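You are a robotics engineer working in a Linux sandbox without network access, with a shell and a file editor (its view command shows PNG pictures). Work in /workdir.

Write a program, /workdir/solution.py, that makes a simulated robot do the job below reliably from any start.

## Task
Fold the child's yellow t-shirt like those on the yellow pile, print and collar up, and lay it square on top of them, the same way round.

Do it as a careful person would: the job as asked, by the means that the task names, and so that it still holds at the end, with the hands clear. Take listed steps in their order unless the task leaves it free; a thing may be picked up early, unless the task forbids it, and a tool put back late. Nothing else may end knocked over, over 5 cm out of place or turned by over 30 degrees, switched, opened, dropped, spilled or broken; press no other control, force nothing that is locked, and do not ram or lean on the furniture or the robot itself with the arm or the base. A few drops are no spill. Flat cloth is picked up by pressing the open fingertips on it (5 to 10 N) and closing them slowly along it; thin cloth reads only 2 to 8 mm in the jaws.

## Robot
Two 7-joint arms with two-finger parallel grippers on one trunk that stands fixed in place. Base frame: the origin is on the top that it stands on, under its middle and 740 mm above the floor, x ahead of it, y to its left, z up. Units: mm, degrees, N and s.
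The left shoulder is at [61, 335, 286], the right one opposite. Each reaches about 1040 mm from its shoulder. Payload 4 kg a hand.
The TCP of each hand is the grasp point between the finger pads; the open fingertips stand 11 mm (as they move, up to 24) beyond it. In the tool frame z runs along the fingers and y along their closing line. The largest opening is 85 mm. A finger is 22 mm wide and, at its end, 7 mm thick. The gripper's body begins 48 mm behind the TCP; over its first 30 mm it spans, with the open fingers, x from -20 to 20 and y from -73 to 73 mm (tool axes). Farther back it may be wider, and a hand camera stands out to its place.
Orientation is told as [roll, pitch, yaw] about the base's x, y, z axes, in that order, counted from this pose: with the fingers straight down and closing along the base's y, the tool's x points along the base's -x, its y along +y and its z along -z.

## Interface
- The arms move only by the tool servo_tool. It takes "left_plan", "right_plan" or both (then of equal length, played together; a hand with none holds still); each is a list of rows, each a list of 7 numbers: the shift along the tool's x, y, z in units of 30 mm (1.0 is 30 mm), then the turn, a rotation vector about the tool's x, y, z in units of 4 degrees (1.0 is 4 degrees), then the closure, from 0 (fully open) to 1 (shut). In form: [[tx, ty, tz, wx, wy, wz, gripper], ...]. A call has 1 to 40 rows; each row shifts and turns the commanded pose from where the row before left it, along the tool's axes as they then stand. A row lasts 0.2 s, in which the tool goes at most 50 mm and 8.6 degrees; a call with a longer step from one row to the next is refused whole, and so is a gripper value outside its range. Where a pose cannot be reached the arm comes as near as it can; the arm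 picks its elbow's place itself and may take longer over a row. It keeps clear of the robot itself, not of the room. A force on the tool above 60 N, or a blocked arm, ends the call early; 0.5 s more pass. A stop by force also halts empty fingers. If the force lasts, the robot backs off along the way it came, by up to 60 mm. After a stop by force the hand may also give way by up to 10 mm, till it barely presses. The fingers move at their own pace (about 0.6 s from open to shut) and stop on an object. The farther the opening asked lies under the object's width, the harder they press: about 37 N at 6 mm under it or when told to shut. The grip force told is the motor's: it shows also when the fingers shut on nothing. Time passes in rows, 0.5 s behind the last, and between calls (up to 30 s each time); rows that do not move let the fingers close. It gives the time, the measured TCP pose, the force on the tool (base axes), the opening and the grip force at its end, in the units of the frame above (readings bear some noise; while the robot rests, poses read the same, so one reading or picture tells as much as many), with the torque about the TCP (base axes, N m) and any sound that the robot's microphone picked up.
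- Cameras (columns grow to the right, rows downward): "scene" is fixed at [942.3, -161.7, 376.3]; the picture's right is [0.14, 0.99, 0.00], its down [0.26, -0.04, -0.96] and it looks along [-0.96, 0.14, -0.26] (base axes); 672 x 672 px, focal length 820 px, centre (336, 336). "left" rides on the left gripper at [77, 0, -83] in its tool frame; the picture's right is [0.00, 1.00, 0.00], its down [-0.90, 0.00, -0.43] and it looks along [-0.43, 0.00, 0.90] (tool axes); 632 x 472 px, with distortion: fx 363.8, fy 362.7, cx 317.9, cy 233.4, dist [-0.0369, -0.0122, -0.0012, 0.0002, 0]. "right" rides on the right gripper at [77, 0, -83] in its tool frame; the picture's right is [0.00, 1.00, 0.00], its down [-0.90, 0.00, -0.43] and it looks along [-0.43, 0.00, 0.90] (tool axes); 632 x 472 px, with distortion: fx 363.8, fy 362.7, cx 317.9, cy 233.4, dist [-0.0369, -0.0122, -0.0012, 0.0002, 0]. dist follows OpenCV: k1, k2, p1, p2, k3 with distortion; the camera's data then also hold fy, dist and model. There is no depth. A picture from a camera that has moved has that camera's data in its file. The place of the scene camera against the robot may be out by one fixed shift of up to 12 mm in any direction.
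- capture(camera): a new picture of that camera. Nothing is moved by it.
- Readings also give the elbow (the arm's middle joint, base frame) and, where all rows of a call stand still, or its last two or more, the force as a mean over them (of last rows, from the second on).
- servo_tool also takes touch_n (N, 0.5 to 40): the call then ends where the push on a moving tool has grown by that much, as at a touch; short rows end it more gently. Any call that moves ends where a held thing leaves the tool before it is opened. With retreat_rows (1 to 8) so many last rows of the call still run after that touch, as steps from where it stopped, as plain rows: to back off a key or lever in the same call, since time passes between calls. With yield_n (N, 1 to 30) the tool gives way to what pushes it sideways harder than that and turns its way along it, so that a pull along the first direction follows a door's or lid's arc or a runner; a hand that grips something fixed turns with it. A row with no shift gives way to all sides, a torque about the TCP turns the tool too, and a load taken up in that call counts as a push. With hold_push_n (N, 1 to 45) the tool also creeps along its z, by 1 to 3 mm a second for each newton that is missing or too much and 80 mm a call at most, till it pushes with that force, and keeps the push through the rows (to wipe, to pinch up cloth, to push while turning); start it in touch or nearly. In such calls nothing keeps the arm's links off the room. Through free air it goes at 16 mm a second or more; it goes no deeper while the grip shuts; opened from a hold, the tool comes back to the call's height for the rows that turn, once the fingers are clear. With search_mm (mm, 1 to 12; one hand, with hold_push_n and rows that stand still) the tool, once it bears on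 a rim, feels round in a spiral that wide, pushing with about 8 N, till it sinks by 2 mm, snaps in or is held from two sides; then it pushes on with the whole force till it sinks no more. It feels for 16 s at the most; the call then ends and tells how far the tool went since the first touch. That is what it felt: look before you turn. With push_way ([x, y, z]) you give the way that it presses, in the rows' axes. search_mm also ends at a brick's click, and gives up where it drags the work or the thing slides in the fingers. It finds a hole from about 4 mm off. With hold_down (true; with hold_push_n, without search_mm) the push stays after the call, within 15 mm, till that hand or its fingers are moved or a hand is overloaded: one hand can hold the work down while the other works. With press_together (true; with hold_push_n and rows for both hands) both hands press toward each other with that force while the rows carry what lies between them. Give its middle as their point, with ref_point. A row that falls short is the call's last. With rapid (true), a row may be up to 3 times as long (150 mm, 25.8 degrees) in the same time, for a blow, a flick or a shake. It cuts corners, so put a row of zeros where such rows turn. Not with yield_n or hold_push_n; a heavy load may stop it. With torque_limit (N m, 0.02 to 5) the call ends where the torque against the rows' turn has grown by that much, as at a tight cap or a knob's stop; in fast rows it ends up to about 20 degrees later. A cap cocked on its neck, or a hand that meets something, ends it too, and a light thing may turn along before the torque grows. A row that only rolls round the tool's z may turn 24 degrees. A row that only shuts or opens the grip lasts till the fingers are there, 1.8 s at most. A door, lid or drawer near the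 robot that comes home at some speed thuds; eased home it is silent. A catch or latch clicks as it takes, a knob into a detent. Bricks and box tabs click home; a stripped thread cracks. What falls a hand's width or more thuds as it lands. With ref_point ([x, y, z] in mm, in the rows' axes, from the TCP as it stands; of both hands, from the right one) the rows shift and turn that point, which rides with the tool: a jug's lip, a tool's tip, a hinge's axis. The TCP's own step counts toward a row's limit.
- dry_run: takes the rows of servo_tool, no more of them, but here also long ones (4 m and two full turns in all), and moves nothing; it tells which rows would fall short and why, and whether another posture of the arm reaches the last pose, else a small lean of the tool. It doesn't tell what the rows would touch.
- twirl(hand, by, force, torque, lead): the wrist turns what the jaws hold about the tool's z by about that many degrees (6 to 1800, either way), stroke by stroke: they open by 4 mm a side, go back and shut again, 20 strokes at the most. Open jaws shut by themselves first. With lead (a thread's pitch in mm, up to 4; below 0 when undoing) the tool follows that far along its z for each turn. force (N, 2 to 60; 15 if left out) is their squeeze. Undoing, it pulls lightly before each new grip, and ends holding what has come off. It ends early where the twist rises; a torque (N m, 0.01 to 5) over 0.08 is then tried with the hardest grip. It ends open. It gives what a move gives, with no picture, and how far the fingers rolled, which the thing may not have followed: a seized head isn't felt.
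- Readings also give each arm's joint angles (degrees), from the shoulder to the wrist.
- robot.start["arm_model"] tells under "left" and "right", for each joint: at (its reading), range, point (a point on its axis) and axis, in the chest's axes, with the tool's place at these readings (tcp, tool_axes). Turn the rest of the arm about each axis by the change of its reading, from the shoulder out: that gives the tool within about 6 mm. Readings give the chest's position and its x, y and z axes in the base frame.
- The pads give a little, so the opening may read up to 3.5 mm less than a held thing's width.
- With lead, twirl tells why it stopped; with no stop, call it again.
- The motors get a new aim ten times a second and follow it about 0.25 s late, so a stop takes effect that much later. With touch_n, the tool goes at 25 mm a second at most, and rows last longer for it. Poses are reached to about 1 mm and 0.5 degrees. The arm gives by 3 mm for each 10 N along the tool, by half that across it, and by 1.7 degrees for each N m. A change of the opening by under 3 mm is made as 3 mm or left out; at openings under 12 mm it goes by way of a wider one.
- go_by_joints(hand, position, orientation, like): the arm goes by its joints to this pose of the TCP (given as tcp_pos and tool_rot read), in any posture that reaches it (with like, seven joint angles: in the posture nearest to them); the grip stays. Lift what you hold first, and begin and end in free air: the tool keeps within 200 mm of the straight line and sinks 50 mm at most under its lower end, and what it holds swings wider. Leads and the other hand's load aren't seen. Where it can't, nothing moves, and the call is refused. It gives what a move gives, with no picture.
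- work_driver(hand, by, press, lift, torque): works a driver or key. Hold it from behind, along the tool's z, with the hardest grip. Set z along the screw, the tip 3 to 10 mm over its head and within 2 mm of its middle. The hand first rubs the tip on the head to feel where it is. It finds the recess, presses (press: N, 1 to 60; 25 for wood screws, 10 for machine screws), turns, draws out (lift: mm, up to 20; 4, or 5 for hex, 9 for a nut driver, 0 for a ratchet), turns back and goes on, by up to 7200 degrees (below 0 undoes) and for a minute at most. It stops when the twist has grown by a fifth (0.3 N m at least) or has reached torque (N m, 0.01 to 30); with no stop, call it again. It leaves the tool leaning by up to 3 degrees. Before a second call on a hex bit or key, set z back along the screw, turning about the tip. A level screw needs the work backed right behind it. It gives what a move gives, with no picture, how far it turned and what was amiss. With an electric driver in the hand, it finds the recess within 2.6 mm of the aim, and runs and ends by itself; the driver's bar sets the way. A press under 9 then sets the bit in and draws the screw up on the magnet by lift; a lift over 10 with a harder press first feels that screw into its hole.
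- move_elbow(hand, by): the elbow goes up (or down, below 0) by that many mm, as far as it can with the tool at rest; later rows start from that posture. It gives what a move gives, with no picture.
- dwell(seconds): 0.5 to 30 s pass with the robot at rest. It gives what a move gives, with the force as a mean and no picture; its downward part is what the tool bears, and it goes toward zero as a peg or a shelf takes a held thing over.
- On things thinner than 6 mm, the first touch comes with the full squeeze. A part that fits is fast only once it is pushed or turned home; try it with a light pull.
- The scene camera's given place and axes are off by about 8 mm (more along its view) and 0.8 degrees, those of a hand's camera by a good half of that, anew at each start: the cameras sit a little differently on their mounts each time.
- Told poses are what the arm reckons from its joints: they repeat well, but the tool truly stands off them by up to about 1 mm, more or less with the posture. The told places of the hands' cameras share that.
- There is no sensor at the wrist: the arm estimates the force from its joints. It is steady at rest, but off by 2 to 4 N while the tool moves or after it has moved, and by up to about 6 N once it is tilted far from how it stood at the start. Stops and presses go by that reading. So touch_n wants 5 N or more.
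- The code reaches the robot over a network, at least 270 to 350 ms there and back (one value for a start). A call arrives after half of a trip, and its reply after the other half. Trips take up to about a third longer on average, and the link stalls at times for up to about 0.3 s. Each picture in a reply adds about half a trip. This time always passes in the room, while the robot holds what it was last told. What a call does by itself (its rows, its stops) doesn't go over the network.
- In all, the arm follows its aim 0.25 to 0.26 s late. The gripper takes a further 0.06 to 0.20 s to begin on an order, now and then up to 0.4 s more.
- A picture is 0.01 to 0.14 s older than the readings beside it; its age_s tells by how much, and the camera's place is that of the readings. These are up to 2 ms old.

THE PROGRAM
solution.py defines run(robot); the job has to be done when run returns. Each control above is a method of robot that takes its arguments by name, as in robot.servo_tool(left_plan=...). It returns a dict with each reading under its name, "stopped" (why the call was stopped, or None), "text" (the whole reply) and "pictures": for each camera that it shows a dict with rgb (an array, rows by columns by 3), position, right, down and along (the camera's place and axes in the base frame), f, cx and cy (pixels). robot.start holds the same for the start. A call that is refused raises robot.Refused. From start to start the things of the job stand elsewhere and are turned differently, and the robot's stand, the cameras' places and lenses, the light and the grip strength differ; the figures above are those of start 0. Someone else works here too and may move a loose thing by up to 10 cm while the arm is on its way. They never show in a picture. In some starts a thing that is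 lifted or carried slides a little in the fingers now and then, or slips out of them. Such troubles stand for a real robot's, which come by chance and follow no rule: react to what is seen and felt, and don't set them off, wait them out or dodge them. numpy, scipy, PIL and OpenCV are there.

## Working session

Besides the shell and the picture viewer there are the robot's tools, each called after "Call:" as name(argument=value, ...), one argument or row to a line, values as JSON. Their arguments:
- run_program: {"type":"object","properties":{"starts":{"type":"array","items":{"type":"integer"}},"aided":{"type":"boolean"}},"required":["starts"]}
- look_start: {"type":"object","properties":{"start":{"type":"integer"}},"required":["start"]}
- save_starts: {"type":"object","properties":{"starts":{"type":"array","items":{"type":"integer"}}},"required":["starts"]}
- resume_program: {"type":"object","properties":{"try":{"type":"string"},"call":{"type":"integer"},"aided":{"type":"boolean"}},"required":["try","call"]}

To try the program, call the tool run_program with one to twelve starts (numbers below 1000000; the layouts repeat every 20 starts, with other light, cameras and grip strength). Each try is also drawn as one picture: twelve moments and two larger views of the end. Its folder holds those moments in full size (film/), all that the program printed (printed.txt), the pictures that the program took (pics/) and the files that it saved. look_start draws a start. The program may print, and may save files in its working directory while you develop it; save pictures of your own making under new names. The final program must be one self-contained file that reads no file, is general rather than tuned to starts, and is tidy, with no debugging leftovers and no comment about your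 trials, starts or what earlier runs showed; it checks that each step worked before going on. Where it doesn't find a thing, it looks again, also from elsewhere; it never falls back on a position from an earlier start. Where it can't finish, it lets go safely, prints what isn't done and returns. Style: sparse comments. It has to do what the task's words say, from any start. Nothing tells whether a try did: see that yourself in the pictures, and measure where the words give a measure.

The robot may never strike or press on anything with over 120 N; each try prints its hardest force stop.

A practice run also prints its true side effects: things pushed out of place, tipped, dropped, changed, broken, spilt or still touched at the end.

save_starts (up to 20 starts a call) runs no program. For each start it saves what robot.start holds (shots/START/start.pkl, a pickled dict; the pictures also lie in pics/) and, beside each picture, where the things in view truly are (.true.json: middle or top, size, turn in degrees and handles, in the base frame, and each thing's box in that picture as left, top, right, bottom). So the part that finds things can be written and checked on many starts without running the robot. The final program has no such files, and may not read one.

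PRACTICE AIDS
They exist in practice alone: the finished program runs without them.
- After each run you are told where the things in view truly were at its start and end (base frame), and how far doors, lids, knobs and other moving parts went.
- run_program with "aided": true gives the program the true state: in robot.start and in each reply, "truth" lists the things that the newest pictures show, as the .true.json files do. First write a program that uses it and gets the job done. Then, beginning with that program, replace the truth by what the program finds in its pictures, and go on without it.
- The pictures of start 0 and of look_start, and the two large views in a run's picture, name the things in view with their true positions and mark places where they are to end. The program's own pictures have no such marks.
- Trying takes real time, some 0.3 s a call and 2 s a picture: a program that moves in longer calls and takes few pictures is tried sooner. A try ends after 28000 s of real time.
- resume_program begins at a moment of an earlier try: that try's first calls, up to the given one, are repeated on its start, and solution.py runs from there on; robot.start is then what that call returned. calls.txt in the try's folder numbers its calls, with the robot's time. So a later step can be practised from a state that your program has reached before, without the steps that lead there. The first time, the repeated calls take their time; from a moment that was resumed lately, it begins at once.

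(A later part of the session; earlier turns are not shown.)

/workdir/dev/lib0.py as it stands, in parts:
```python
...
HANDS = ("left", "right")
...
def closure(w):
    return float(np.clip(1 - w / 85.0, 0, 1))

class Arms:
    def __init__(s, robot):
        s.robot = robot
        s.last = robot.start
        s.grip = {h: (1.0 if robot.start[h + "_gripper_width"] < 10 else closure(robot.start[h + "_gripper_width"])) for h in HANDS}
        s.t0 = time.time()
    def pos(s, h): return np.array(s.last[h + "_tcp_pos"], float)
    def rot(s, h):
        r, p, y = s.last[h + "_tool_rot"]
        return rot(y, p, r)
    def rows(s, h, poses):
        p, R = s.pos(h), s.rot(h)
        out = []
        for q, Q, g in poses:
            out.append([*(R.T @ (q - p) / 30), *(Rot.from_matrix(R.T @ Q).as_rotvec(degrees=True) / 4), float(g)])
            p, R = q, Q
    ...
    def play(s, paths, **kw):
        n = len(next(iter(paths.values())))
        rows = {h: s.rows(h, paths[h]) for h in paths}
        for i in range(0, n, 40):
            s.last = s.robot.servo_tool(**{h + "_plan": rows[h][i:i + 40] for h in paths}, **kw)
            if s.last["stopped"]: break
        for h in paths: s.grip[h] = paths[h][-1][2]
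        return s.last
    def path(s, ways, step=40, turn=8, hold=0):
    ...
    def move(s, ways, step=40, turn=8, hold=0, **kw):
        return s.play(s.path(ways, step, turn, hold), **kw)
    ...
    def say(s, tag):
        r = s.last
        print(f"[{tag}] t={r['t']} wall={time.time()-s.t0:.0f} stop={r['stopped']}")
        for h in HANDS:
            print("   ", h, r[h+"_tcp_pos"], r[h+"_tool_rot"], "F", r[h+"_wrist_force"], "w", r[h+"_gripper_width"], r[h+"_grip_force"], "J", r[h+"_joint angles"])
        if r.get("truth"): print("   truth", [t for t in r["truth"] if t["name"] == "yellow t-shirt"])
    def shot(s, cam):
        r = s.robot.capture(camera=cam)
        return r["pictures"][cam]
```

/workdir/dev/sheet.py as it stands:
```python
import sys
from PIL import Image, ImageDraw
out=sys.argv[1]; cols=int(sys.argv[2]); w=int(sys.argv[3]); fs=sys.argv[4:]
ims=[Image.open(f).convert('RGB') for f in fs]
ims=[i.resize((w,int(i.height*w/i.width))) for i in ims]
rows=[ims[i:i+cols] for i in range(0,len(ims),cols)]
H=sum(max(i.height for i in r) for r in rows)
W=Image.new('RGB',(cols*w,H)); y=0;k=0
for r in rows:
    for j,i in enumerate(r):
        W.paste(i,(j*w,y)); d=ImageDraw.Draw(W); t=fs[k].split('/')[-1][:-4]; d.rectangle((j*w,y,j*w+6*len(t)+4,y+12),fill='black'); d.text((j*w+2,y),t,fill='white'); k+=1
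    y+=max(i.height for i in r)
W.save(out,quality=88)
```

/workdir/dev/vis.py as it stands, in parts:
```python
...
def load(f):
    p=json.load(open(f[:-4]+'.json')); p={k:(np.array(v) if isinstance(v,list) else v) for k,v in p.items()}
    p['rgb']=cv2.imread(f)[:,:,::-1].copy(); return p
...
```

Call:
run_program(
  starts=[0],
)

```text
start 0: the program ran to its end; ended at 26 s after 18 calls; force stops 0; side effects: none; picture: runs/004_start0/film.png
truly, at the start (base frame, mm): yellow t-shirt middle [255.0, -40.0, 2.0], its own corners (two of the hem, then the upper outer ends) [[460.0, 111.0, 2.0], [460.0, -191.0, 3.0], [154.0, -270.0, 3.0], [154.0, 190.0, 3.0]], the middle of its top edge [75.0, -40.0, 2.0], 100% lying open; folded yellow t-shirt middle [367.0, 256.0, 30.0], turned 89.0 degrees; folded yellow t-shirt middle [372.0, 250.0, 10.0], turned 86.0 degrees
truly, at the end (base frame, mm): yellow t-shirt middle [267.0, -38.0, 4.0], its own corners (two of the hem, then the upper outer ends) [[474.0, 92.0, 2.0], [462.0, -82.0, 20.0], [199.0, -251.0, 2.0], [171.0, 185.0, 3.0]], the middle of its top edge [84.0, -43.0, 2.0], 91% lying open; folded yellow t-shirt middle [367.0, 256.0, 30.0], turned 89.0 degrees; folded yellow t-shirt middle [372.0, 250.0, 10.0], turned 86.0 degrees
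[touch] t=6.3 wall=14 stop=stopped in row 5 (right hand): the force on the tool changed by as much as was asked; the commanded pose now lies on the row's line, as far along as the tool got
    left [419.5, 40.4, 110.1] [0.1, -10.1, 90.1] F [-0.1, -0.1, -0.6] w 85.1 0.1 J [42.2, 37.9, -2.2, 92.4, 10.2, 57.3, 39.8]
    right [440.7, -179.6, 24.8] [0.0, 0.1, 0.1] F [-2.0, 0.2, 0.7] w 40.1 0.1 J [-2.5, 45.3, -35.4, 112.6, 43.8, 36.5, 118.4]
[shut] t=13.9 wall=75 stop=None
    left [419.5, 40.4, 110.2] [0.0, -10.1, 90.1] F [-0.1, 0.0, -0.5] w 85.1 0.1 J [42.2, 37.9, -2.2, 92.4, 10.2, 57.3, 39.8]
    right [441.2, -178.3, 25.9] [0.2, -0.3, 0.0] F [-0.1, 1.5, 7.4] w 3.6 36.6 J [-2.5, 45.0, -35.4, 112.8, 43.9, 36.0, 118.0]
[up] t=17.0 wall=128 stop=None
    left [419.5, 40.4, 110.1] [0.1, -10.1, 90.1] F [0.0, 0.0, -0.5] w 85.1 0.0 J [42.2, 37.9, -2.2, 92.4, 10.2, 57.3, 39.8]
    right [438.8, -136.1, 77.0] [-0.1, 0.1, 0.1] F [1.4, -2.0, 0.0] w 3.6 36.9 J [0.0, 41.4, -41.0, 107.4, 37.4, 45.6, 118.8]
[over] t=20.6 wall=183 stop=None
    left [420.0, 110.6, 110.1] [0.1, -10.1, 90.1] F [0.0, -0.8, -0.2] w 85.1 0.1 J [35.7, 33.3, -2.0, 101.8, 11.5, 51.7, 44.8]
    right [441.1, -80.5, 37.5] [-0.1, 0.1, 0.1] F [-0.4, -0.6, 0.9] w 3.6 36.8 J [9.5, 47.6, -37.1, 103.0, 40.3, 43.6, 111.9]
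[off] t=24.8 wall=224 stop=None
    left [420.0, 110.0, 110.0] [0.1, -10.1, 90.1] F [-0.1, -1.1, -0.1] w 85.1 0.1 J [35.8, 33.4, -2.0, 101.7, 11.6, 51.8, 44.7]
    right [441.1, -70.8, 120.0] [-0.1, 0.0, 0.0] F [1.2, 0.1, -1.1] w 30.4 0.1 J [6.9, 40.7, -43.5, 98.1, 33.3, 55.0, 116.6]
```

```bash
cd /workdir; P=runs/004_start0/pics; python3 dev/sheet.py v/a.jpg 4 480 $(ls $P/*.png | grep -v 000_) runs/004_start0/film/11*
```

```text
(no output)
```

View /workdir/v/a.jpg

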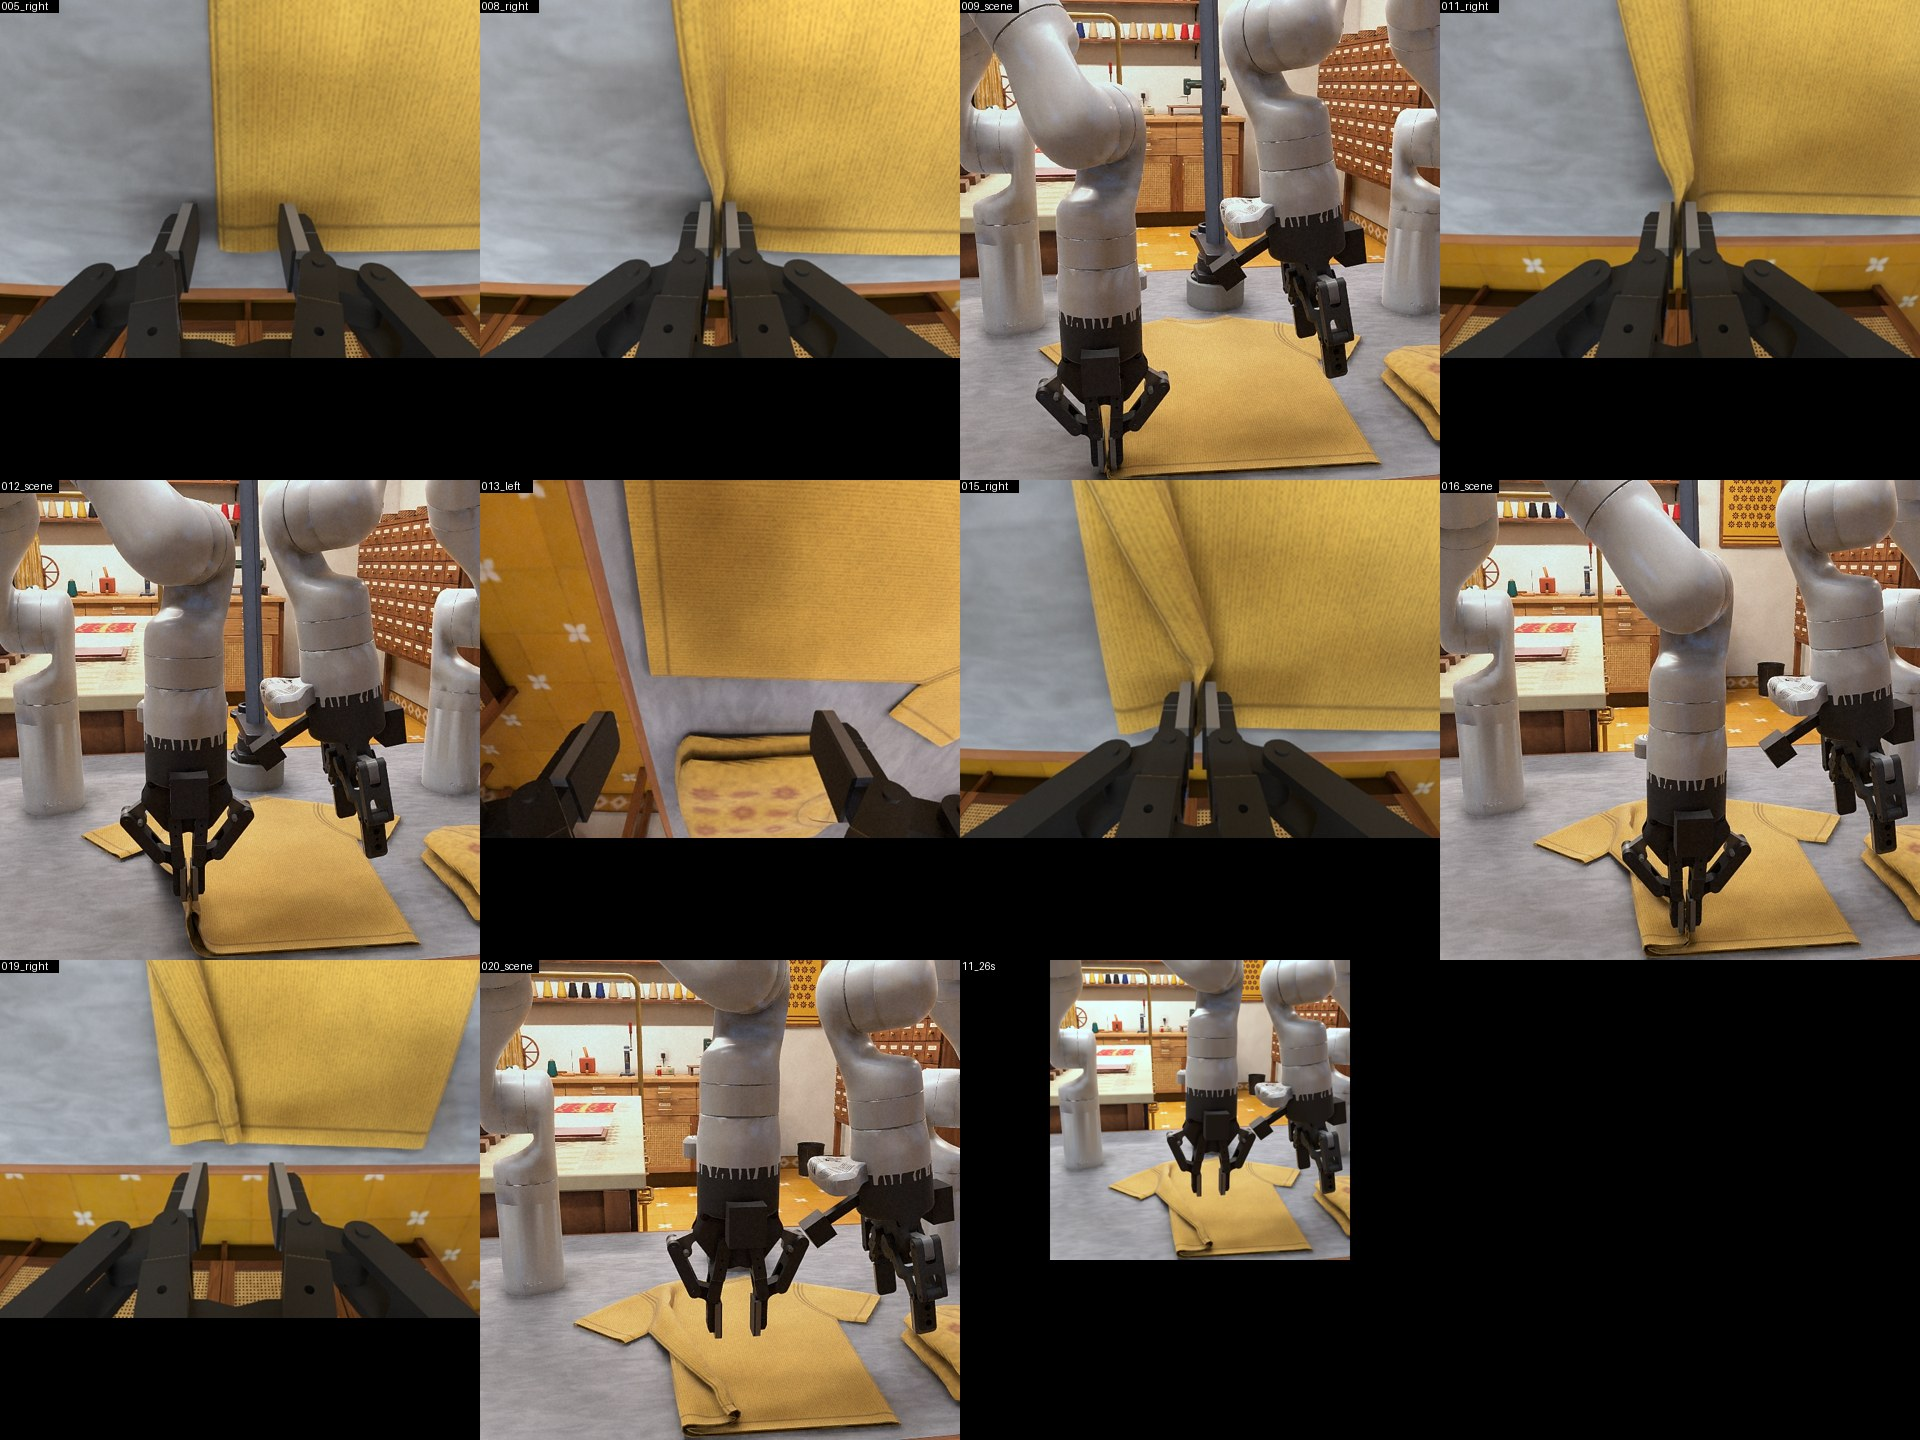

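```bash
cd /workdir; cat >> dev/lib0.py <<'EOF'

def tip(w):
    return np.sqrt(57.15**2 - (w / 2 - 6)**2) - 32.97

def tcp_for(P, R, w):
    """TCP place that puts the middle of the fingertips at P"""
    return np.array(P, float) - R[:, 2] * tip(w)

def drop(R):
    """how far the lowest corner of a fingertip lies below the tip's middle"""
    return 11 * abs(R[2, 0])

def turn(axis, deg):
    a = np.array(axis, float)
    return Rot.from_rotvec(a / np.linalg.norm(a) * deg, degrees=True).as_matrix()
EOF
python3 - <<'EOF'
import pickle
for s in range(20): print(s, pickle.load(open(f'/workdir/shots/{s}/start.pkl','rb'))['left_tcp_pos'])
EOF
which gcc g++ cc clang; python3 -c "import numba" ; python3 -c "import mujoco"; python3 -c "import matplotlib"
```

```text
0 [451.5, 89.3, 294.8]
1 [397.9, 231.4, 335.9]
2 [423.2, 179.6, 286.4]
3 [508.0, 194.0, 272.9]
4 [401.1, 224.5, 331.7]
5 [499.6, 214.3, 238.8]
6 [410.6, 207.1, 325.0]
7 [529.9, 387.8, 295.1]
8 [510.7, 186.0, 242.8]
9 [414.2, 200.1, 271.6]
10 [447.4, 308.3, 251.8]
11 [501.9, 476.4, 270.6]
12 [450.4, 92.7, 317.5]
13 [412.9, 203.8, 278.6]
14 [479.3, 256.2, 246.9]
15 [488.5, 238.4, 242.6]
16 [423.4, 341.5, 317.1]
17 [405.3, 217.4, 286.2]
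18 [451.1, 90.3, 291.7]
19 [449.9, 94.8, 248.1]which: no gcc in (/usr/local/sbin:/usr/local/bin:/usr/sbin:/usr/bin:/sbin:/bin)
which: no g++ in (/usr/local/sbin:/usr/local/bin:/usr/sbin:/usr/bin:/sbin:/bin)
which: no cc in (/usr/local/sbin:/usr/local/bin:/usr/sbin:/usr/bin:/sbin:/bin)
which: no clang in (/usr/local/sbin:/usr/local/bin:/usr/sbin:/usr/bin:/sbin:/bin)
Traceback (most recent call last):
  File "<string>", line 1, in <module>
    import numba
ModuleNotFoundError: No module named 'numba'
Traceback (most recent call last):
  File "<string>", line 1, in <module>
    import matplotlib
ModuleNotFoundError: No module named 'matplotlib'
```

```bash
cd /workdir; python3 - <<'EOF'
s=open('dev/lib0.py').read()
s=s.replace('''        s.t0 = time.time()
    def pos(s, h): return np.array(s.last[h + "_tcp_pos"], float)
    def rot(s, h):
        r, p, y = s.last[h + "_tool_rot"]
        return rot(y, p, r)
''','''        s.t0 = time.time()
        s.cmd = {}
        s.sync()
    def sync(s):
        for h in HANDS:
            r, p, y = s.last[h + "_tool_rot"]
            s.cmd[h] = (np.array(s.last[h + "_tcp_pos"], float), rot(y, p, r))
    def pos(s, h): return s.cmd[h][0]
    def rot(s, h): return s.cmd[h][1]
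''')
s=s.replace('''            if s.last["stopped"]: break
        for h in paths: s.grip[h] = paths[h][-1][2]
''','''            extra = [l for l in s.last["text"].split("\\n") if not l.startswith(("t:", "left_", "right_", "chest", "left joints", "right joints"))]
            if extra: print("   NOTE", extra)
            if s.last["stopped"]: break
        for h in paths:
            s.grip[h] = paths[h][-1][2]
            s.cmd[h] = paths[h][-1][:2]
        if s.last["stopped"] or kw or "out of reach" in s.last["text"]: s.sync()
''')
s=s.replace('''        if r.get("truth"): print("   truth", [t for t in r["truth"] if t["name"] == "yellow t-shirt"])''','''        if r.get("truth"): print("   truth", [(t.get("own_corners"), t.get("neck"), t.get("top_z")) for t in r["truth"] if t["name"] == "yellow t-shirt"])''')
open('dev/lib0.py','w').write(s)
EOF
cat > dev/e3.py <<'EOF'
def run(robot):
    A = Arms(robot)
    var = {423.2: 0, 508.0: 1, 401.1: 2, 499.6: 3}[robot.start["left_tcp_pos"][0]]
    y0 = 10
    bite, w, along = [(14, 22, False), (20, 28, False), (14, 30, True), (10, 20, False)][var]
    print("variant", bite, w, along)
    Rr = rot(-90 if along else 0, 0); Rl = rot(0, 25)
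    Pr = np.array([436 if along else 440, y0 - 149 + (bite - 1 if along else bite - w / 2), 0.0])
    Pl = np.array([167, y0 + 232 - (bite + 6) + w / 2, 0.0])
    def at(P, R, z, w): return (tcp_for(P + [0, 0, z + drop(R)], R, w), R, closure(w))
    A.move({"right": [at(Pr, Rr, 80, w), at(Pr, Rr, 12, w)], "left": [at(Pl + [80, 0, 0], Rl, 80, w), at(Pl, Rl, 12, w)]})
    A.say("above")
    A.move({"right": [at(Pr, Rr, 0.0, w)], "left": [at(Pl, Rl, 0.0, w)]}, step=5)
    A.say("down")
    A.shot("right"); A.shot("left")
    n = 6
    A.move({h: [at(P, R, 0.0 - 0.1 * i, w * (1 - i / n)) for i in range(1, n + 1)] for h, P, R in (("right", Pr, Rr), ("left", Pl, Rl))})
    A.say("shut")
    A.shot("right"); A.shot("left")
    wr, wl = [], []
    r = 59 - (bite if not along else 14)
    for t in np.linspace(0, 1, 9)[1:]:
        a = np.pi * t
        R = turn([1, 0, 0], -40 * t) @ Rr
        P = np.array([Pr[0], y0 - 90 - r * np.cos(a), 0]) if t > 0.2 else Pr + [0, 3, 0]
        wr.append((tcp_for(P + [0, 0, 0.8 * r * np.sin(a) + 14 * t], R, 0), R, 1))
        wl.append((tcp_for(np.array([Pl[0], Pl[1] - 50 + 50 * np.cos(a), 5 + 45 * np.sin(a) + 8 * t]), Rl, 0), Rl, 1))
    A.move({"right": wr, "left": wl}, step=30)
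    A.say("over")
    A.shot("right"); A.shot("left")
    A.move({"right": [(A.pos("right") + [0, 0, 0.3], None, closure(22))] * 3 + [(A.pos("right") + [0, 30, 25],), (A.pos("right") + [0, 20, 90], Rr)],
            "left": [(A.pos("left") + [0, 0, 0.3], None, closure(22))] * 3 + [(A.pos("left") + [0, 0, 25],), (A.pos("left") + [60, 30, 110],)]})
    A.say("off")
    A.shot("right"); A.shot("left")
EOF
cat dev/lib0.py dev/e3.py > solution.py
```

```text
(no output)
```

Call:
run_program(
  starts=[2,3,4,5],
  aided=true,
)

```text
start 2: the program ran to its end; ended at 21 s after 13 calls; force stops 0; side effects: none; picture: runs/005_start2/film.png
truly, at the start (base frame, mm): yellow t-shirt middle [255.0, 10.0, 2.0], its own corners (two of the hem, then the upper outer ends) [[460.0, 161.0, 2.0], [460.0, -141.0, 3.0], [154.0, -220.0, 3.0], [154.0, 240.0, 3.0]], the middle of its top edge [75.0, 10.0, 2.0], 100% lying open; folded yellow t-shirt middle [357.0, 339.0, 30.0], turned 88.0 degrees; folded yellow t-shirt middle [363.0, 333.0, 10.0], turned 85.0 degrees
truly, at the end (base frame, mm): yellow t-shirt middle [258.0, 11.0, 3.0], its own corners (two of the hem, then the upper outer ends) [[465.0, 156.0, 2.0], [457.0, -142.0, 3.0], [151.0, -213.0, 3.0], [167.0, 144.0, 20.0]], the middle of its top edge [80.0, 20.0, 2.0], 100% lying open; folded yellow t-shirt middle [357.0, 339.0, 30.0], turned 88.0 degrees; folded yellow t-shirt middle [363.0, 333.0, 10.0], turned 85.0 degrees
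variant 14 22 False
[above] t=2.8 wall=4 stop=None
    left [176.9, 233.7, 39.1] [0.0, 24.9, -0.2] F [0.6, 1.9, 0.4] w 21.4 0.0 J [0.9, 38.2, -27.2, 139.8, 12.0, 28.7, 142.1]
    right [439.4, -135.6, 35.9] [0.1, -0.1, 0.1] F [0.6, 1.7, 1.7] w 21.4 0.0 J [5.6, 43.7, -31.7, 109.3, 36.6, 37.4, 119.8]
   truth [([[460.0, 161.0, 2.0], [460.0, -141.0, 3.0], [154.0, -220.0, 3.0], [154.0, 240.0, 3.0]], [75.0, 10.0, 2.0], 8.0)]
[down] t=4.3 wall=11 stop=None
    left [176.9, 233.0, 27.2] [-0.1, 25.0, -0.3] F [-0.1, 1.3, 4.1] w 22.1 0.0 J [2.3, 40.6, -25.6, 140.0, 13.4, 26.1, 141.3]
    right [440.1, -135.9, 26.0] [0.2, -0.2, 0.1] F [-0.4, -0.8, 7.4] w 21.4 0.0 J [6.2, 44.7, -30.7, 109.6, 37.7, 35.8, 119.0]
   truth [([[460.0, 161.0, 2.0], [460.0, -141.0, 4.0], [154.0, -220.0, 3.0], [154.0, 240.0, 2.0]], [75.0, 10.0, 2.0], 8.0)]
[shut] t=13.0 wall=86 stop=None
    left [177.6, 232.9, 27.2] [0.1, 25.2, 0.1] F [0.9, -0.4, 6.7] w 2.3 11.8 J [2.0, 40.8, -25.7, 139.6, 13.3, 26.6, 141.3]
    right [440.4, -134.8, 26.1] [0.3, -0.3, 0.0] F [0.0, 1.8, 8.1] w 0.0 19.1 J [6.4, 44.7, -30.7, 109.6, 37.8, 35.7, 118.8]
   truth [([[466.0, 155.0, 2.0], [460.0, -144.0, 2.0], [151.0, -213.0, 2.0], [156.0, 239.0, 2.0]], [80.0, 20.0, 2.0], 10.0)]
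[over] t=16.4 wall=114 stop=None
    left [176.9, 133.0, 34.1] [0.2, 25.4, 0.2] F [0.7, 0.2, 2.1] w 2.0 11.4 J [16.0, 41.9, -30.4, 130.3, 5.4, 31.5, 131.8]
    right [439.5, -19.4, 33.1] [-39.8, -0.2, -0.3] F [1.0, 0.0, 2.7] w 0.0 19.0 J [45.0, 67.5, -19.4, 60.7, 37.3, 92.2, 109.5]
   truth [([[465.0, 156.0, 2.0], [457.0, -142.0, 3.0], [151.0, -213.0, 2.0], [164.0, 142.0, 14.0]], [80.0, 20.0, 2.0], 31.0)]
[off] t=20.4 wall=143 stop=None
    left [238.0, 163.3, 145.2] [-0.1, 24.9, 0.1] F [0.1, 1.5, 1.5] w 22.1 0.0 J [-0.1, 27.5, -37.8, 119.3, 1.8, 58.6, 141.3]
    right [440.0, 0.3, 122.6] [0.0, -0.1, 0.0] F [1.8, -0.8, -0.2] w 22.1 0.0 J [20.0, 42.2, -35.3, 89.4, 27.6, 57.1, 116.5]
   truth [([[465.0, 156.0, 2.0], [457.0, -142.0, 3.0], [151.0, -213.0, 3.0], [167.0, 144.0, 20.0]], [80.0, 20.0, 2.0], 30.0)]

start 3: the program ran to its end; ended at 24 s after 13 calls; force stops 0; side effects: none; picture: runs/005_start3/film.png
truly, at the start (base frame, mm): yellow t-shirt middle [255.0, 10.0, 2.0], its own corners (two of the hem, then the upper outer ends) [[460.0, 161.0, 2.0], [460.0, -141.0, 3.0], [154.0, -220.0, 3.0], [154.0, 240.0, 3.0]], the middle of its top edge [75.0, 10.0, 2.0], 100% lying open; folded yellow t-shirt middle [282.0, 363.0, 30.0], turned 103.0 degrees; folded yellow t-shirt middle [289.0, 359.0, 10.0], turned 100.0 degrees
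truly, at the end (base frame, mm): yellow t-shirt middle [262.0, 19.0, 4.0], its own corners (two of the hem, then the upper outer ends) [[463.0, 156.0, 2.0], [447.0, -34.0, 15.0], [182.0, -197.0, 1.0], [162.0, 143.0, 18.0]], the middle of its top edge [85.0, 23.0, 2.0], 88% lying open; folded yellow t-shirt middle [282.0, 363.0, 30.0], turned 103.0 degrees; folded yellow t-shirt middle [289.0, 359.0, 10.0], turned 100.0 degrees
variant 20 28 False
[above] t=3.0 wall=4 stop=None
    left [175.9, 229.5, 37.7] [-0.1, 25.1, -0.1] F [-0.5, -0.8, -0.3] w 28.5 0.0 J [-7.8, 43.4, -41.1, 139.3, 28.3, 31.9, 122.5]
    right [439.0, -132.6, 35.3] [0.0, -0.1, -0.1] F [-2.4, 1.1, -0.2] w 28.5 0.0 J [10.2, 42.1, -25.4, 109.2, 30.0, 35.2, 125.1]
   truth [([[460.0, 161.0, 2.0], [460.0, -141.0, 3.0], [154.0, -220.0, 3.0], [154.0, 240.0, 3.0]], [75.0, 10.0, 2.0], 8.0)]
[down] t=4.5 wall=9 stop=None
    left [177.0, 229.8, 27.8] [-0.3, 25.0, -0.2] F [0.7, -1.6, 3.8] w 28.5 0.1 J [-6.6, 44.9, -39.0, 139.5, 30.2, 29.8, 121.7]
    right [439.9, -132.5, 25.7] [0.2, -0.2, 0.0] F [-1.7, 2.2, 5.1] w 28.5 0.6 J [10.6, 43.2, -24.6, 109.5, 30.9, 33.6, 124.5]
   truth [([[460.0, 161.0, 2.0], [460.0, -141.0, 3.0], [154.0, -220.0, 3.0], [154.0, 240.0, 2.0]], [75.0, 10.0, 2.0], 8.0)]
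[shut] t=13.8 wall=85 stop=None
    left [176.9, 229.4, 27.8] [0.3, 25.0, -0.1] F [1.1, -2.2, 5.5] w 1.9 30.7 J [-5.8, 44.9, -38.8, 139.3, 30.2, 30.0, 121.1]
    right [440.4, -130.3, 26.3] [0.4, -0.3, -0.1] F [-2.1, 2.2, 5.5] w 4.2 4.1 J [10.6, 43.2, -24.7, 109.4, 30.8, 33.5, 124.4]
   truth [([[466.0, 151.0, 2.0], [458.0, -130.0, 1.0], [151.0, -207.0, 2.0], [155.0, 236.0, 4.0]], [84.0, 27.0, 2.0], 14.0)]
[over] t=17.4 wall=118 stop=None
    left [176.1, 129.7, 34.3] [0.2, 25.2, -0.1] F [0.4, -0.8, 0.2] w 1.9 30.7 J [8.6, 46.6, -42.8, 129.7, 21.7, 33.7, 113.7]
    right [439.3, -25.5, 32.9] [-40.0, 0.0, -0.1] F [-1.6, 2.4, 1.2] w 2.3 30.4 J [47.6, 66.0, -12.0, 62.2, 31.9, 89.3, 112.8]
   truth [([[463.0, 156.0, 2.0], [458.0, -41.0, 16.0], [182.0, -197.0, 2.0], [160.0, 138.0, 12.0]], [85.0, 23.0, 2.0], 27.0)]
[off] t=23.1 wall=157 stop=None
    left [237.0, 160.0, 145.4] [0.0, 25.1, -0.1] F [1.4, -1.2, -1.1] w 22.0 0.0 J [8.1, 25.3, -27.2, 119.3, -3.3, 58.9, 147.2]
    right [439.2, -5.3, 122.3] [-0.1, -0.3, 0.2] F [-1.4, 1.8, -1.8] w 22.4 0.0 J [24.0, 39.7, -27.2, 90.7, 21.3, 54.6, 122.0]
   truth [([[463.0, 156.0, 2.0], [447.0, -34.0, 15.0], [182.0, -197.0, 1.0], [162.0, 143.0, 18.0]], [85.0, 23.0, 2.0], 27.0)]

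start 4: the program ran to its end; ended at 23 s after 13 calls; force stops 0; side effects: none; picture: runs/005_start4/film.png
truly, at the start (base frame, mm): yellow t-shirt middle [255.0, 10.0, 2.0], its own corners (two of the hem, then the upper outer ends) [[460.0, 161.0, 2.0], [460.0, -141.0, 3.0], [154.0, -220.0, 3.0], [154.0, 240.0, 3.0]], the middle of its top edge [75.0, 10.0, 2.0], 100% lying open; folded yellow t-shirt middle [361.0, 334.0, 30.0], turned 98.0 degrees; folded yellow t-shirt middle [368.0, 329.0, 10.0], turned 96.0 degrees
truly, at the end (base frame, mm): yellow t-shirt middle [267.0, 22.0, 4.0], its own corners (two of the hem, then the upper outer ends) [[466.0, 165.0, 2.0], [457.0, -51.0, 18.0], [193.0, -200.0, 2.0], [157.0, 142.0, 12.0]], the middle of its top edge [88.0, 17.0, 2.0], 90% lying open; folded yellow t-shirt middle [361.0, 334.0, 30.0], turned 98.0 degrees
variant 14 30 True
[above] t=3.9 wall=5 stop=None
    left [176.3, 236.0, 37.4] [0.1, 24.9, 0.0] F [0.8, -1.5, -0.4] w 29.9 0.0 J [-5.8, 41.4, -36.2, 139.8, 23.8, 30.3, 129.0]
    right [435.8, -126.4, 35.7] [0.1, -0.1, -90.0] F [-1.2, 1.2, -1.5] w 29.9 0.2 J [22.2, 39.4, -9.0, 109.6, 11.1, 31.8, 51.3]
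   truth [([[460.0, 161.0, 2.0], [460.0, -141.0, 3.0], [154.0, -220.0, 3.0], [154.0, 240.0, 3.0]], [75.0, 10.0, 2.0], 8.0)]
[down] t=5.3 wall=11 stop=None
    left [176.6, 236.5, 26.7] [0.0, 25.0, -0.1] F [-0.5, -0.1, 1.6] w 29.9 0.4 J [-4.4, 43.3, -34.1, 140.0, 25.6, 28.1, 128.2]
    right [436.7, -126.1, 26.0] [0.2, 0.0, -90.0] F [-0.9, 1.3, 2.2] w 29.9 0.4 J [22.4, 40.6, -8.7, 109.8, 11.5, 30.2, 51.0]
   truth [([[460.0, 161.0, 2.0], [460.0, -141.0, 1.0], [154.0, -220.0, 3.0], [155.0, 240.0, 3.0]], [75.0, 10.0, 2.0], 8.0)]
[shut] t=14.1 wall=87 stop=None
    left [177.2, 236.5, 26.8] [-0.2, 25.0, -0.1] F [2.6, -2.4, 3.6] w 3.5 4.9 J [-4.7, 43.3, -34.3, 139.9, 25.6, 28.2, 128.3]
    right [437.8, -125.4, 26.2] [0.3, 0.2, -89.9] F [-0.6, 1.4, 4.1] w 4.9 6.3 J [22.0, 40.6, -9.0, 109.7, 11.5, 30.2, 51.4]
   truth [([[467.0, 161.0, 2.0], [449.0, -138.0, 1.0], [163.0, -211.0, 3.0], [158.0, 241.0, 1.0]], [87.0, 19.0, 2.0], 13.0)]
[over] t=18.0 wall=137 stop=None
    left [176.8, 137.1, 35.4] [-0.2, 25.0, -0.1] F [0.3, 0.3, -1.7] w 2.0 31.1 J [9.6, 44.4, -39.0, 130.9, 16.9, 32.2, 120.1]
    right [436.2, -18.9, 33.2] [-0.1, -40.0, -89.9] F [0.1, -1.0, -0.2] w 4.3 4.9 J [52.6, 65.6, -2.1, 61.5, 24.2, 87.6, 27.4]
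   truth [([[466.0, 165.0, 2.0], [446.0, -49.0, 19.0], [193.0, -200.0, 3.0], [158.0, 140.0, 14.0]], [88.0, 17.0, 2.0], 31.0)]
   NOTE ['left hand out of reach, approached as far as the arm can: row 4 (row 4: the arm would meet the other arm; short by 14.0 mm and 0.0 degrees)']
[off] t=21.8 wall=169 stop=None
    left [176.6, 137.2, 46.7] [-0.2, 25.0, -0.1] F [3.5, -1.7, -2.0] w 22.0 0.1 J [8.4, 42.8, -40.7, 130.7, 15.8, 34.1, 120.4]
    right [435.4, 10.4, 57.4] [-0.1, -40.0, -89.8] F [2.0, 0.9, -1.8] w 22.3 0.1 J [48.7, 67.8, -16.8, 53.5, 34.3, 97.5, 22.7]
   truth [([[466.0, 165.0, 2.0], [457.0, -50.0, 18.0], [193.0, -200.0, 2.0], [157.0, 142.0, 12.0]], [88.0, 17.0, 2.0], 33.0)]

start 5: the program ran to its end; ended at 22 s after 13 calls; force stops 0; side effects: none; picture: runs/005_start5/film.png
truly, at the start (base frame, mm): yellow t-shirt middle [255.0, 10.0, 2.0], its own corners (two of the hem, then the upper outer ends) [[460.0, 161.0, 2.0], [460.0, -141.0, 3.0], [154.0, -220.0, 3.0], [154.0, 240.0, 3.0]], the middle of its top edge [75.0, 10.0, 2.0], 100% lying open; folded yellow t-shirt middle [283.0, 353.0, 30.0], turned 100.0 degrees; folded yellow t-shirt middle [290.0, 349.0, 10.0], turned 97.0 degrees; indigo packet middle [265.0, -510.0, 11.0], turned 98.0 degrees
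truly, at the end (base frame, mm): yellow t-shirt middle [258.0, 10.0, 3.0], its own corners (two of the hem, then the upper outer ends) [[465.0, 155.0, 2.0], [458.0, -143.0, 3.0], [151.0, -214.0, 3.0], [155.0, 146.0, 16.0]], the middle of its top edge [80.0, 18.0, 2.0], 100% lying open; folded yellow t-shirt middle [283.0, 353.0, 30.0], turned 100.0 degrees; folded yellow t-shirt middle [290.0, 349.0, 10.0], turned 97.0 degrees
variant 10 20 False
[above] t=2.8 wall=4 stop=None
    left [176.6, 235.5, 39.0] [0.1, 25.1, 0.1] F [-0.1, 0.8, 0.0] w 20.5 0.1 J [-5.4, 41.1, -35.7, 139.6, 22.4, 30.6, 130.4]
    right [440.0, -138.6, 35.5] [0.1, 0.0, 0.3] F [0.5, -0.2, 0.1] w 20.5 0.1 J [-0.3, 46.9, -40.9, 109.1, 45.8, 41.7, 112.4]
   truth [([[460.0, 161.0, 2.0], [460.0, -141.0, 3.0], [154.0, -220.0, 3.0], [154.0, 240.0, 3.0]], [75.0, 10.0, 2.0], 8.0)]
[down] t=4.3 wall=10 stop=None
    left [176.5, 236.0, 27.8] [0.0, 25.2, 0.1] F [-0.8, -0.2, 3.2] w 20.5 0.2 J [-4.1, 43.0, -33.7, 139.9, 24.3, 28.3, 129.4]
    right [440.8, -138.7, 25.9] [0.2, -0.1, 0.2] F [0.3, -1.0, 6.4] w 20.5 0.1 J [0.4, 47.8, -39.8, 109.4, 46.9, 40.4, 111.6]
   truth [([[460.0, 161.0, 2.0], [460.0, -141.0, 3.0], [154.0, -220.0, 3.0], [154.0, 240.0, 3.0]], [75.0, 10.0, 2.0], 8.0)]
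[shut] t=13.3 wall=88 stop=None
    left [177.0, 235.7, 27.8] [-0.1, 24.9, -0.3] F [-0.3, -1.3, 3.8] w 1.6 41.8 J [-3.9, 42.8, -33.7, 140.0, 24.5, 28.0, 129.3]
    right [440.9, -138.1, 25.7] [0.1, -0.1, -0.2] F [-0.8, 0.0, 6.2] w 0.0 33.9 J [0.6, 47.8, -39.6, 109.3, 46.9, 40.4, 111.0]
   truth [([[467.0, 152.0, 2.0], [460.0, -148.0, 2.0], [151.0, -214.0, 3.0], [155.0, 238.0, 1.0]], [80.0, 18.0, 2.0], 11.0)]
[over] t=16.9 wall=129 stop=None
    left [176.6, 136.1, 35.3] [0.0, 24.9, -0.2] F [-0.4, 0.3, -0.5] w 1.6 41.8 J [10.4, 44.2, -38.4, 130.8, 16.4, 32.0, 120.4]
    right [440.2, -15.6, 31.8] [-40.3, 0.0, -0.3] F [1.5, -1.2, 0.1] w 0.0 33.1 J [42.4, 69.9, -27.4, 58.7, 43.3, 96.2, 106.7]
   truth [([[465.0, 155.0, 2.0], [456.0, -145.0, 3.0], [151.0, -214.0, 3.0], [155.0, 137.0, 12.0]], [80.0, 18.0, 2.0], 23.0)]
[off] t=20.9 wall=161 stop=None
    left [237.5, 166.1, 145.8] [-0.1, 24.8, -0.2] F [0.1, -1.3, -0.9] w 21.7 0.1 J [-8.0, 31.2, -49.5, 119.4, 8.3, 59.2, 133.6]
    right [440.4, 3.8, 122.2] [0.0, -0.1, 0.0] F [0.1, 1.2, 0.1] w 22.0 0.1 J [16.0, 45.5, -44.1, 88.6, 34.9, 60.4, 110.8]
   truth [([[465.0, 155.0, 2.0], [458.0, -143.0, 3.0], [151.0, -214.0, 3.0], [155.0, 146.0, 16.0]], [80.0, 18.0, 2.0], 23.0)]
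```

```bash
ls /workdir/runs
```

```text
002_start1
003_start0
004_start0
005_start2
005_start3
005_start4
005_start5
```

```bash
cd /workdir; python3 dev/sheet.py v/a.jpg 6 330 $(for s in 2 3 4 5; do ls runs/005_start$s/pics/*_right.png | grep -v 000_ | tail -3;  ls runs/005_start$s/pics/*_left.png | grep -v 000_ | tail -3; done)
```

```text
(no output)
```

View /workdir/v/a.jpg

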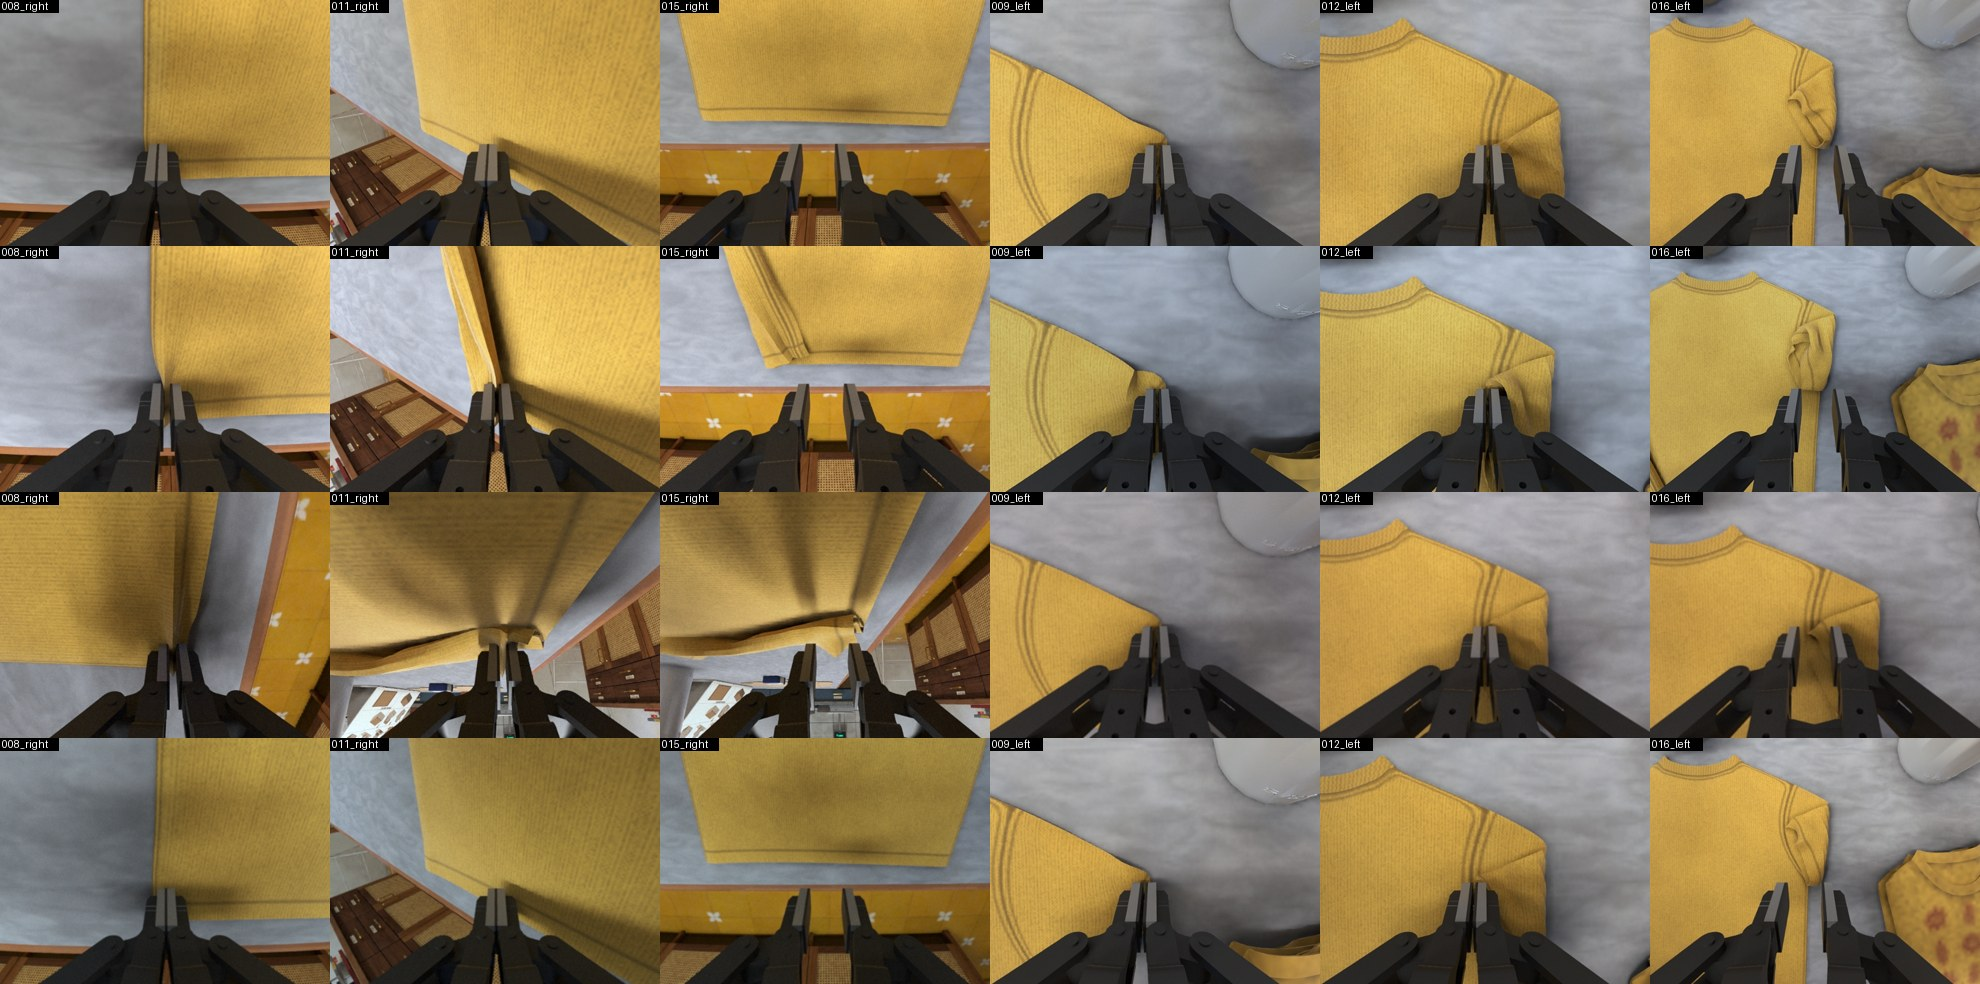

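```bash
cd /workdir; cat >> dev/lib0.py <<'EOF'

SIG = [451.5, 397.9, 423.2, 508.0, 401.1, 499.6, 410.6, 529.9, 510.7, 414.2, 447.4, 501.9, 450.4, 412.9, 479.3, 488.5, 423.4, 405.3, 451.1, 449.9]
def layout(robot): return int(np.argmin(np.abs(np.array(SIG) - robot.start["left_tcp_pos"][0])))
SHOULDER = {"left": np.array([61, 335, 286.0]), "right": np.array([61, -335, 286.0])}
UP = np.array([0, 0, 1.0])
def wrist(P, R): return np.array(P) - R[:, 2] * 334
def other(h): return "left" if h == "right" else "right"

class Frame:
    def __init__(s, origin, yaw):
        s.o = np.array([origin[0], origin[1], 0.0]); s.yaw = yaw
        s.a = np.array([np.cos(np.radians(yaw)), np.sin(np.radians(yaw)), 0]); s.b = np.cross(UP, s.a)
    def at(s, a, b, z=0): return s.o + a * s.a + b * s.b + z * UP

def true_frame(r):
    t = [t for t in r["truth"] if t["name"] == "yellow t-shirt"][0]
    c = np.array(t["own_corners"])[:, :2]
    hem = (c[0] + c[1]) / 2
    d = hem - np.array(t["neck"][:2])
    return Frame(hem, np.degrees(np.arctan2(d[1], d[0])))

def pose(P, R, w, n=None):
    """fingertips' lowest corner at P; with n, P is the inner edge of the finger on that side"""
    P = np.array(P, float) + UP * drop(R)
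    if n is not None:
        y = R[:, 1] * np.sign(R[:, 1] @ n)
        P = P - y * w / 2
    return (tcp_for(P, R, w), R, closure(w))

def back_pitch(h, P, yaw, least=270):
    for p in range(0, 46):
        if np.linalg.norm(wrist(P, rot(yaw, p)) - SHOULDER[h]) >= least: break
    return p

def look(A, h, x, y, z=330):
    o = other(h)
    A.move({h: [([x, y, z], rot(0, 25), 0.3)], o: [([400, 400 if o == "left" else -400, 250], rot(0, 10))]}, step=48)
    return A.shot(h)
EOF
cat > dev/e4.py <<'EOF'
BASE = dict(bite=22, sbite=24, fixed=1, roll=40, sroll=0, k=0.7, brush=0, press=2.0, sa=-290, hend=12)
VAR = {2: {}, 3: dict(fixed=0), 4: dict(roll=0), 5: dict(brush=1), 9: dict(brush=1, roll=0), 15: dict(bite=28, sbite=32, brush=1),
       17: dict(sa=-255), 0: dict(k=0.5), 19: dict(k=0.9, sroll=20), 11: dict(roll=20, brush=1), 12: dict(roll=20), 6: dict(sa=-270, brush=1, roll=20)}

def side(A, F, sg, V, shots=True):
    hs = "left" if sg > 0 else "right"; hc = other(hs)
    n = -sg * F.b
    sedge = 232 - (V["sa"] + 292) * 0.595
    a_ = {hs: V["sa"], hc: -20}
    b_ = {hs: sedge - V["sbite"], hc: 149 - V["bite"]}
    w_ = {hs: V["sbite"] + 8, hc: V["bite"] + 8}
    Q = {h: F.at(a_[h], sg * b_[h]) for h in HANDS}
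    p0 = back_pitch(hs, Q[hs], F.yaw)
    lean = turn(np.cross(UP, n), -4)
    R0 = {hs: lean @ rot(F.yaw, p0), hc: lean @ rot(F.yaw, 0)}
    print("side", sg, "pitch", p0, Q)
    A.move({h: [pose(Q[h] + [40 * (h == hs), 0, 90], R0[h], w_[h], n), pose(Q[h] + UP * 12, R0[h], w_[h], n)] for h in HANDS}, step=48)
    z = 2.3 - V["press"]
    A.move({h: [pose(Q[h] + UP * z, R0[h], w_[h], n)] for h in HANDS}, step=6)
    A.say("down")
    N = 6
    sh = {h: (0 if V["fixed"] else w_[h] / 2) for h in HANDS}
    A.move({h: [pose(Q[h] + UP * z - n * sh[h] * i / N, R0[h], w_[h] * (1 - i / N), n) for i in range(1, N + 1)] for h in HANDS})
    A.say("shut")
    W = {h: [] for h in HANDS}
    for t in np.linspace(0, 1, 13)[1:]:
        for h in HANDS:
            r = b_[h] - 90
            b = 90 + r * np.cos(np.pi * t) + 6 * t
            P = F.at(a_[h], sg * b, 3 + V["k"] * r * np.sin(np.pi * t) + (V["hend"] + (4 if h == hs and sg > 0 else 0) - 3) * min(1, 3 * t))
            pit = max(p0 * (1 - t), back_pitch(h, P, F.yaw)) if h == hs else 0
            R = turn(np.cross(UP, n), -4 + (4 + (V["sroll"] if h == hs else V["roll"])) * t) @ rot(F.yaw, pit)
            W[h].append(pose(P, R, 0))
            Q[h], R0[h] = P, R
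    A.move(W, step=35)
    A.say("over")
    if shots: A.shot(hs); A.shot(hc)
    W = {}
    for h in HANDS:
        R = R0[h]
        if V["brush"]:
            W[h] = [pose(Q[h] + n * 1, R, 0)[:2] + (closure(20),), pose(Q[h] + n * 5, R, 20), pose(Q[h] + n * 20 - UP * 2, R, 20), pose(Q[h] + n * 35 - UP * 2, R, 20), pose(Q[h] + n * 45 + UP * 30, R, 20)]
        else:
            W[h] = [pose(Q[h] + n * 1, R, 0)[:2] + (closure(20),), pose(Q[h] + n * 5, R, 20), pose(Q[h] + n * 10 + UP * 10, R, 20), pose(Q[h] + n * 15 + UP * 25, R, 20), pose(Q[h] + n * 15 + UP * 50, R, 20)]
    A.move(W)
    A.say("off")
    A.move({hs: [(A.pos(hs) + [20, sg * 60, 100],)], hc: [(A.pos(hc) + [0, -sg * 100, 100], rot(0, 0))]}, step=48)

def run(robot):
    import os
    A = Arms(robot)
    V = dict(BASE, **VAR[layout(robot)]); print(os.getcwd(), V)
    F = true_frame(robot.start)
    side(A, F, -1, V)
    look(A, "right", *F.at(-90, 0)[:2]); A.say("look")
    side(A, F, 1, V, False)
    look(A, "right", *F.at(-90, 0)[:2]); A.say("look")
EOF
cat dev/lib0.py dev/e4.py > solution.py
```

```text
(no output)
```

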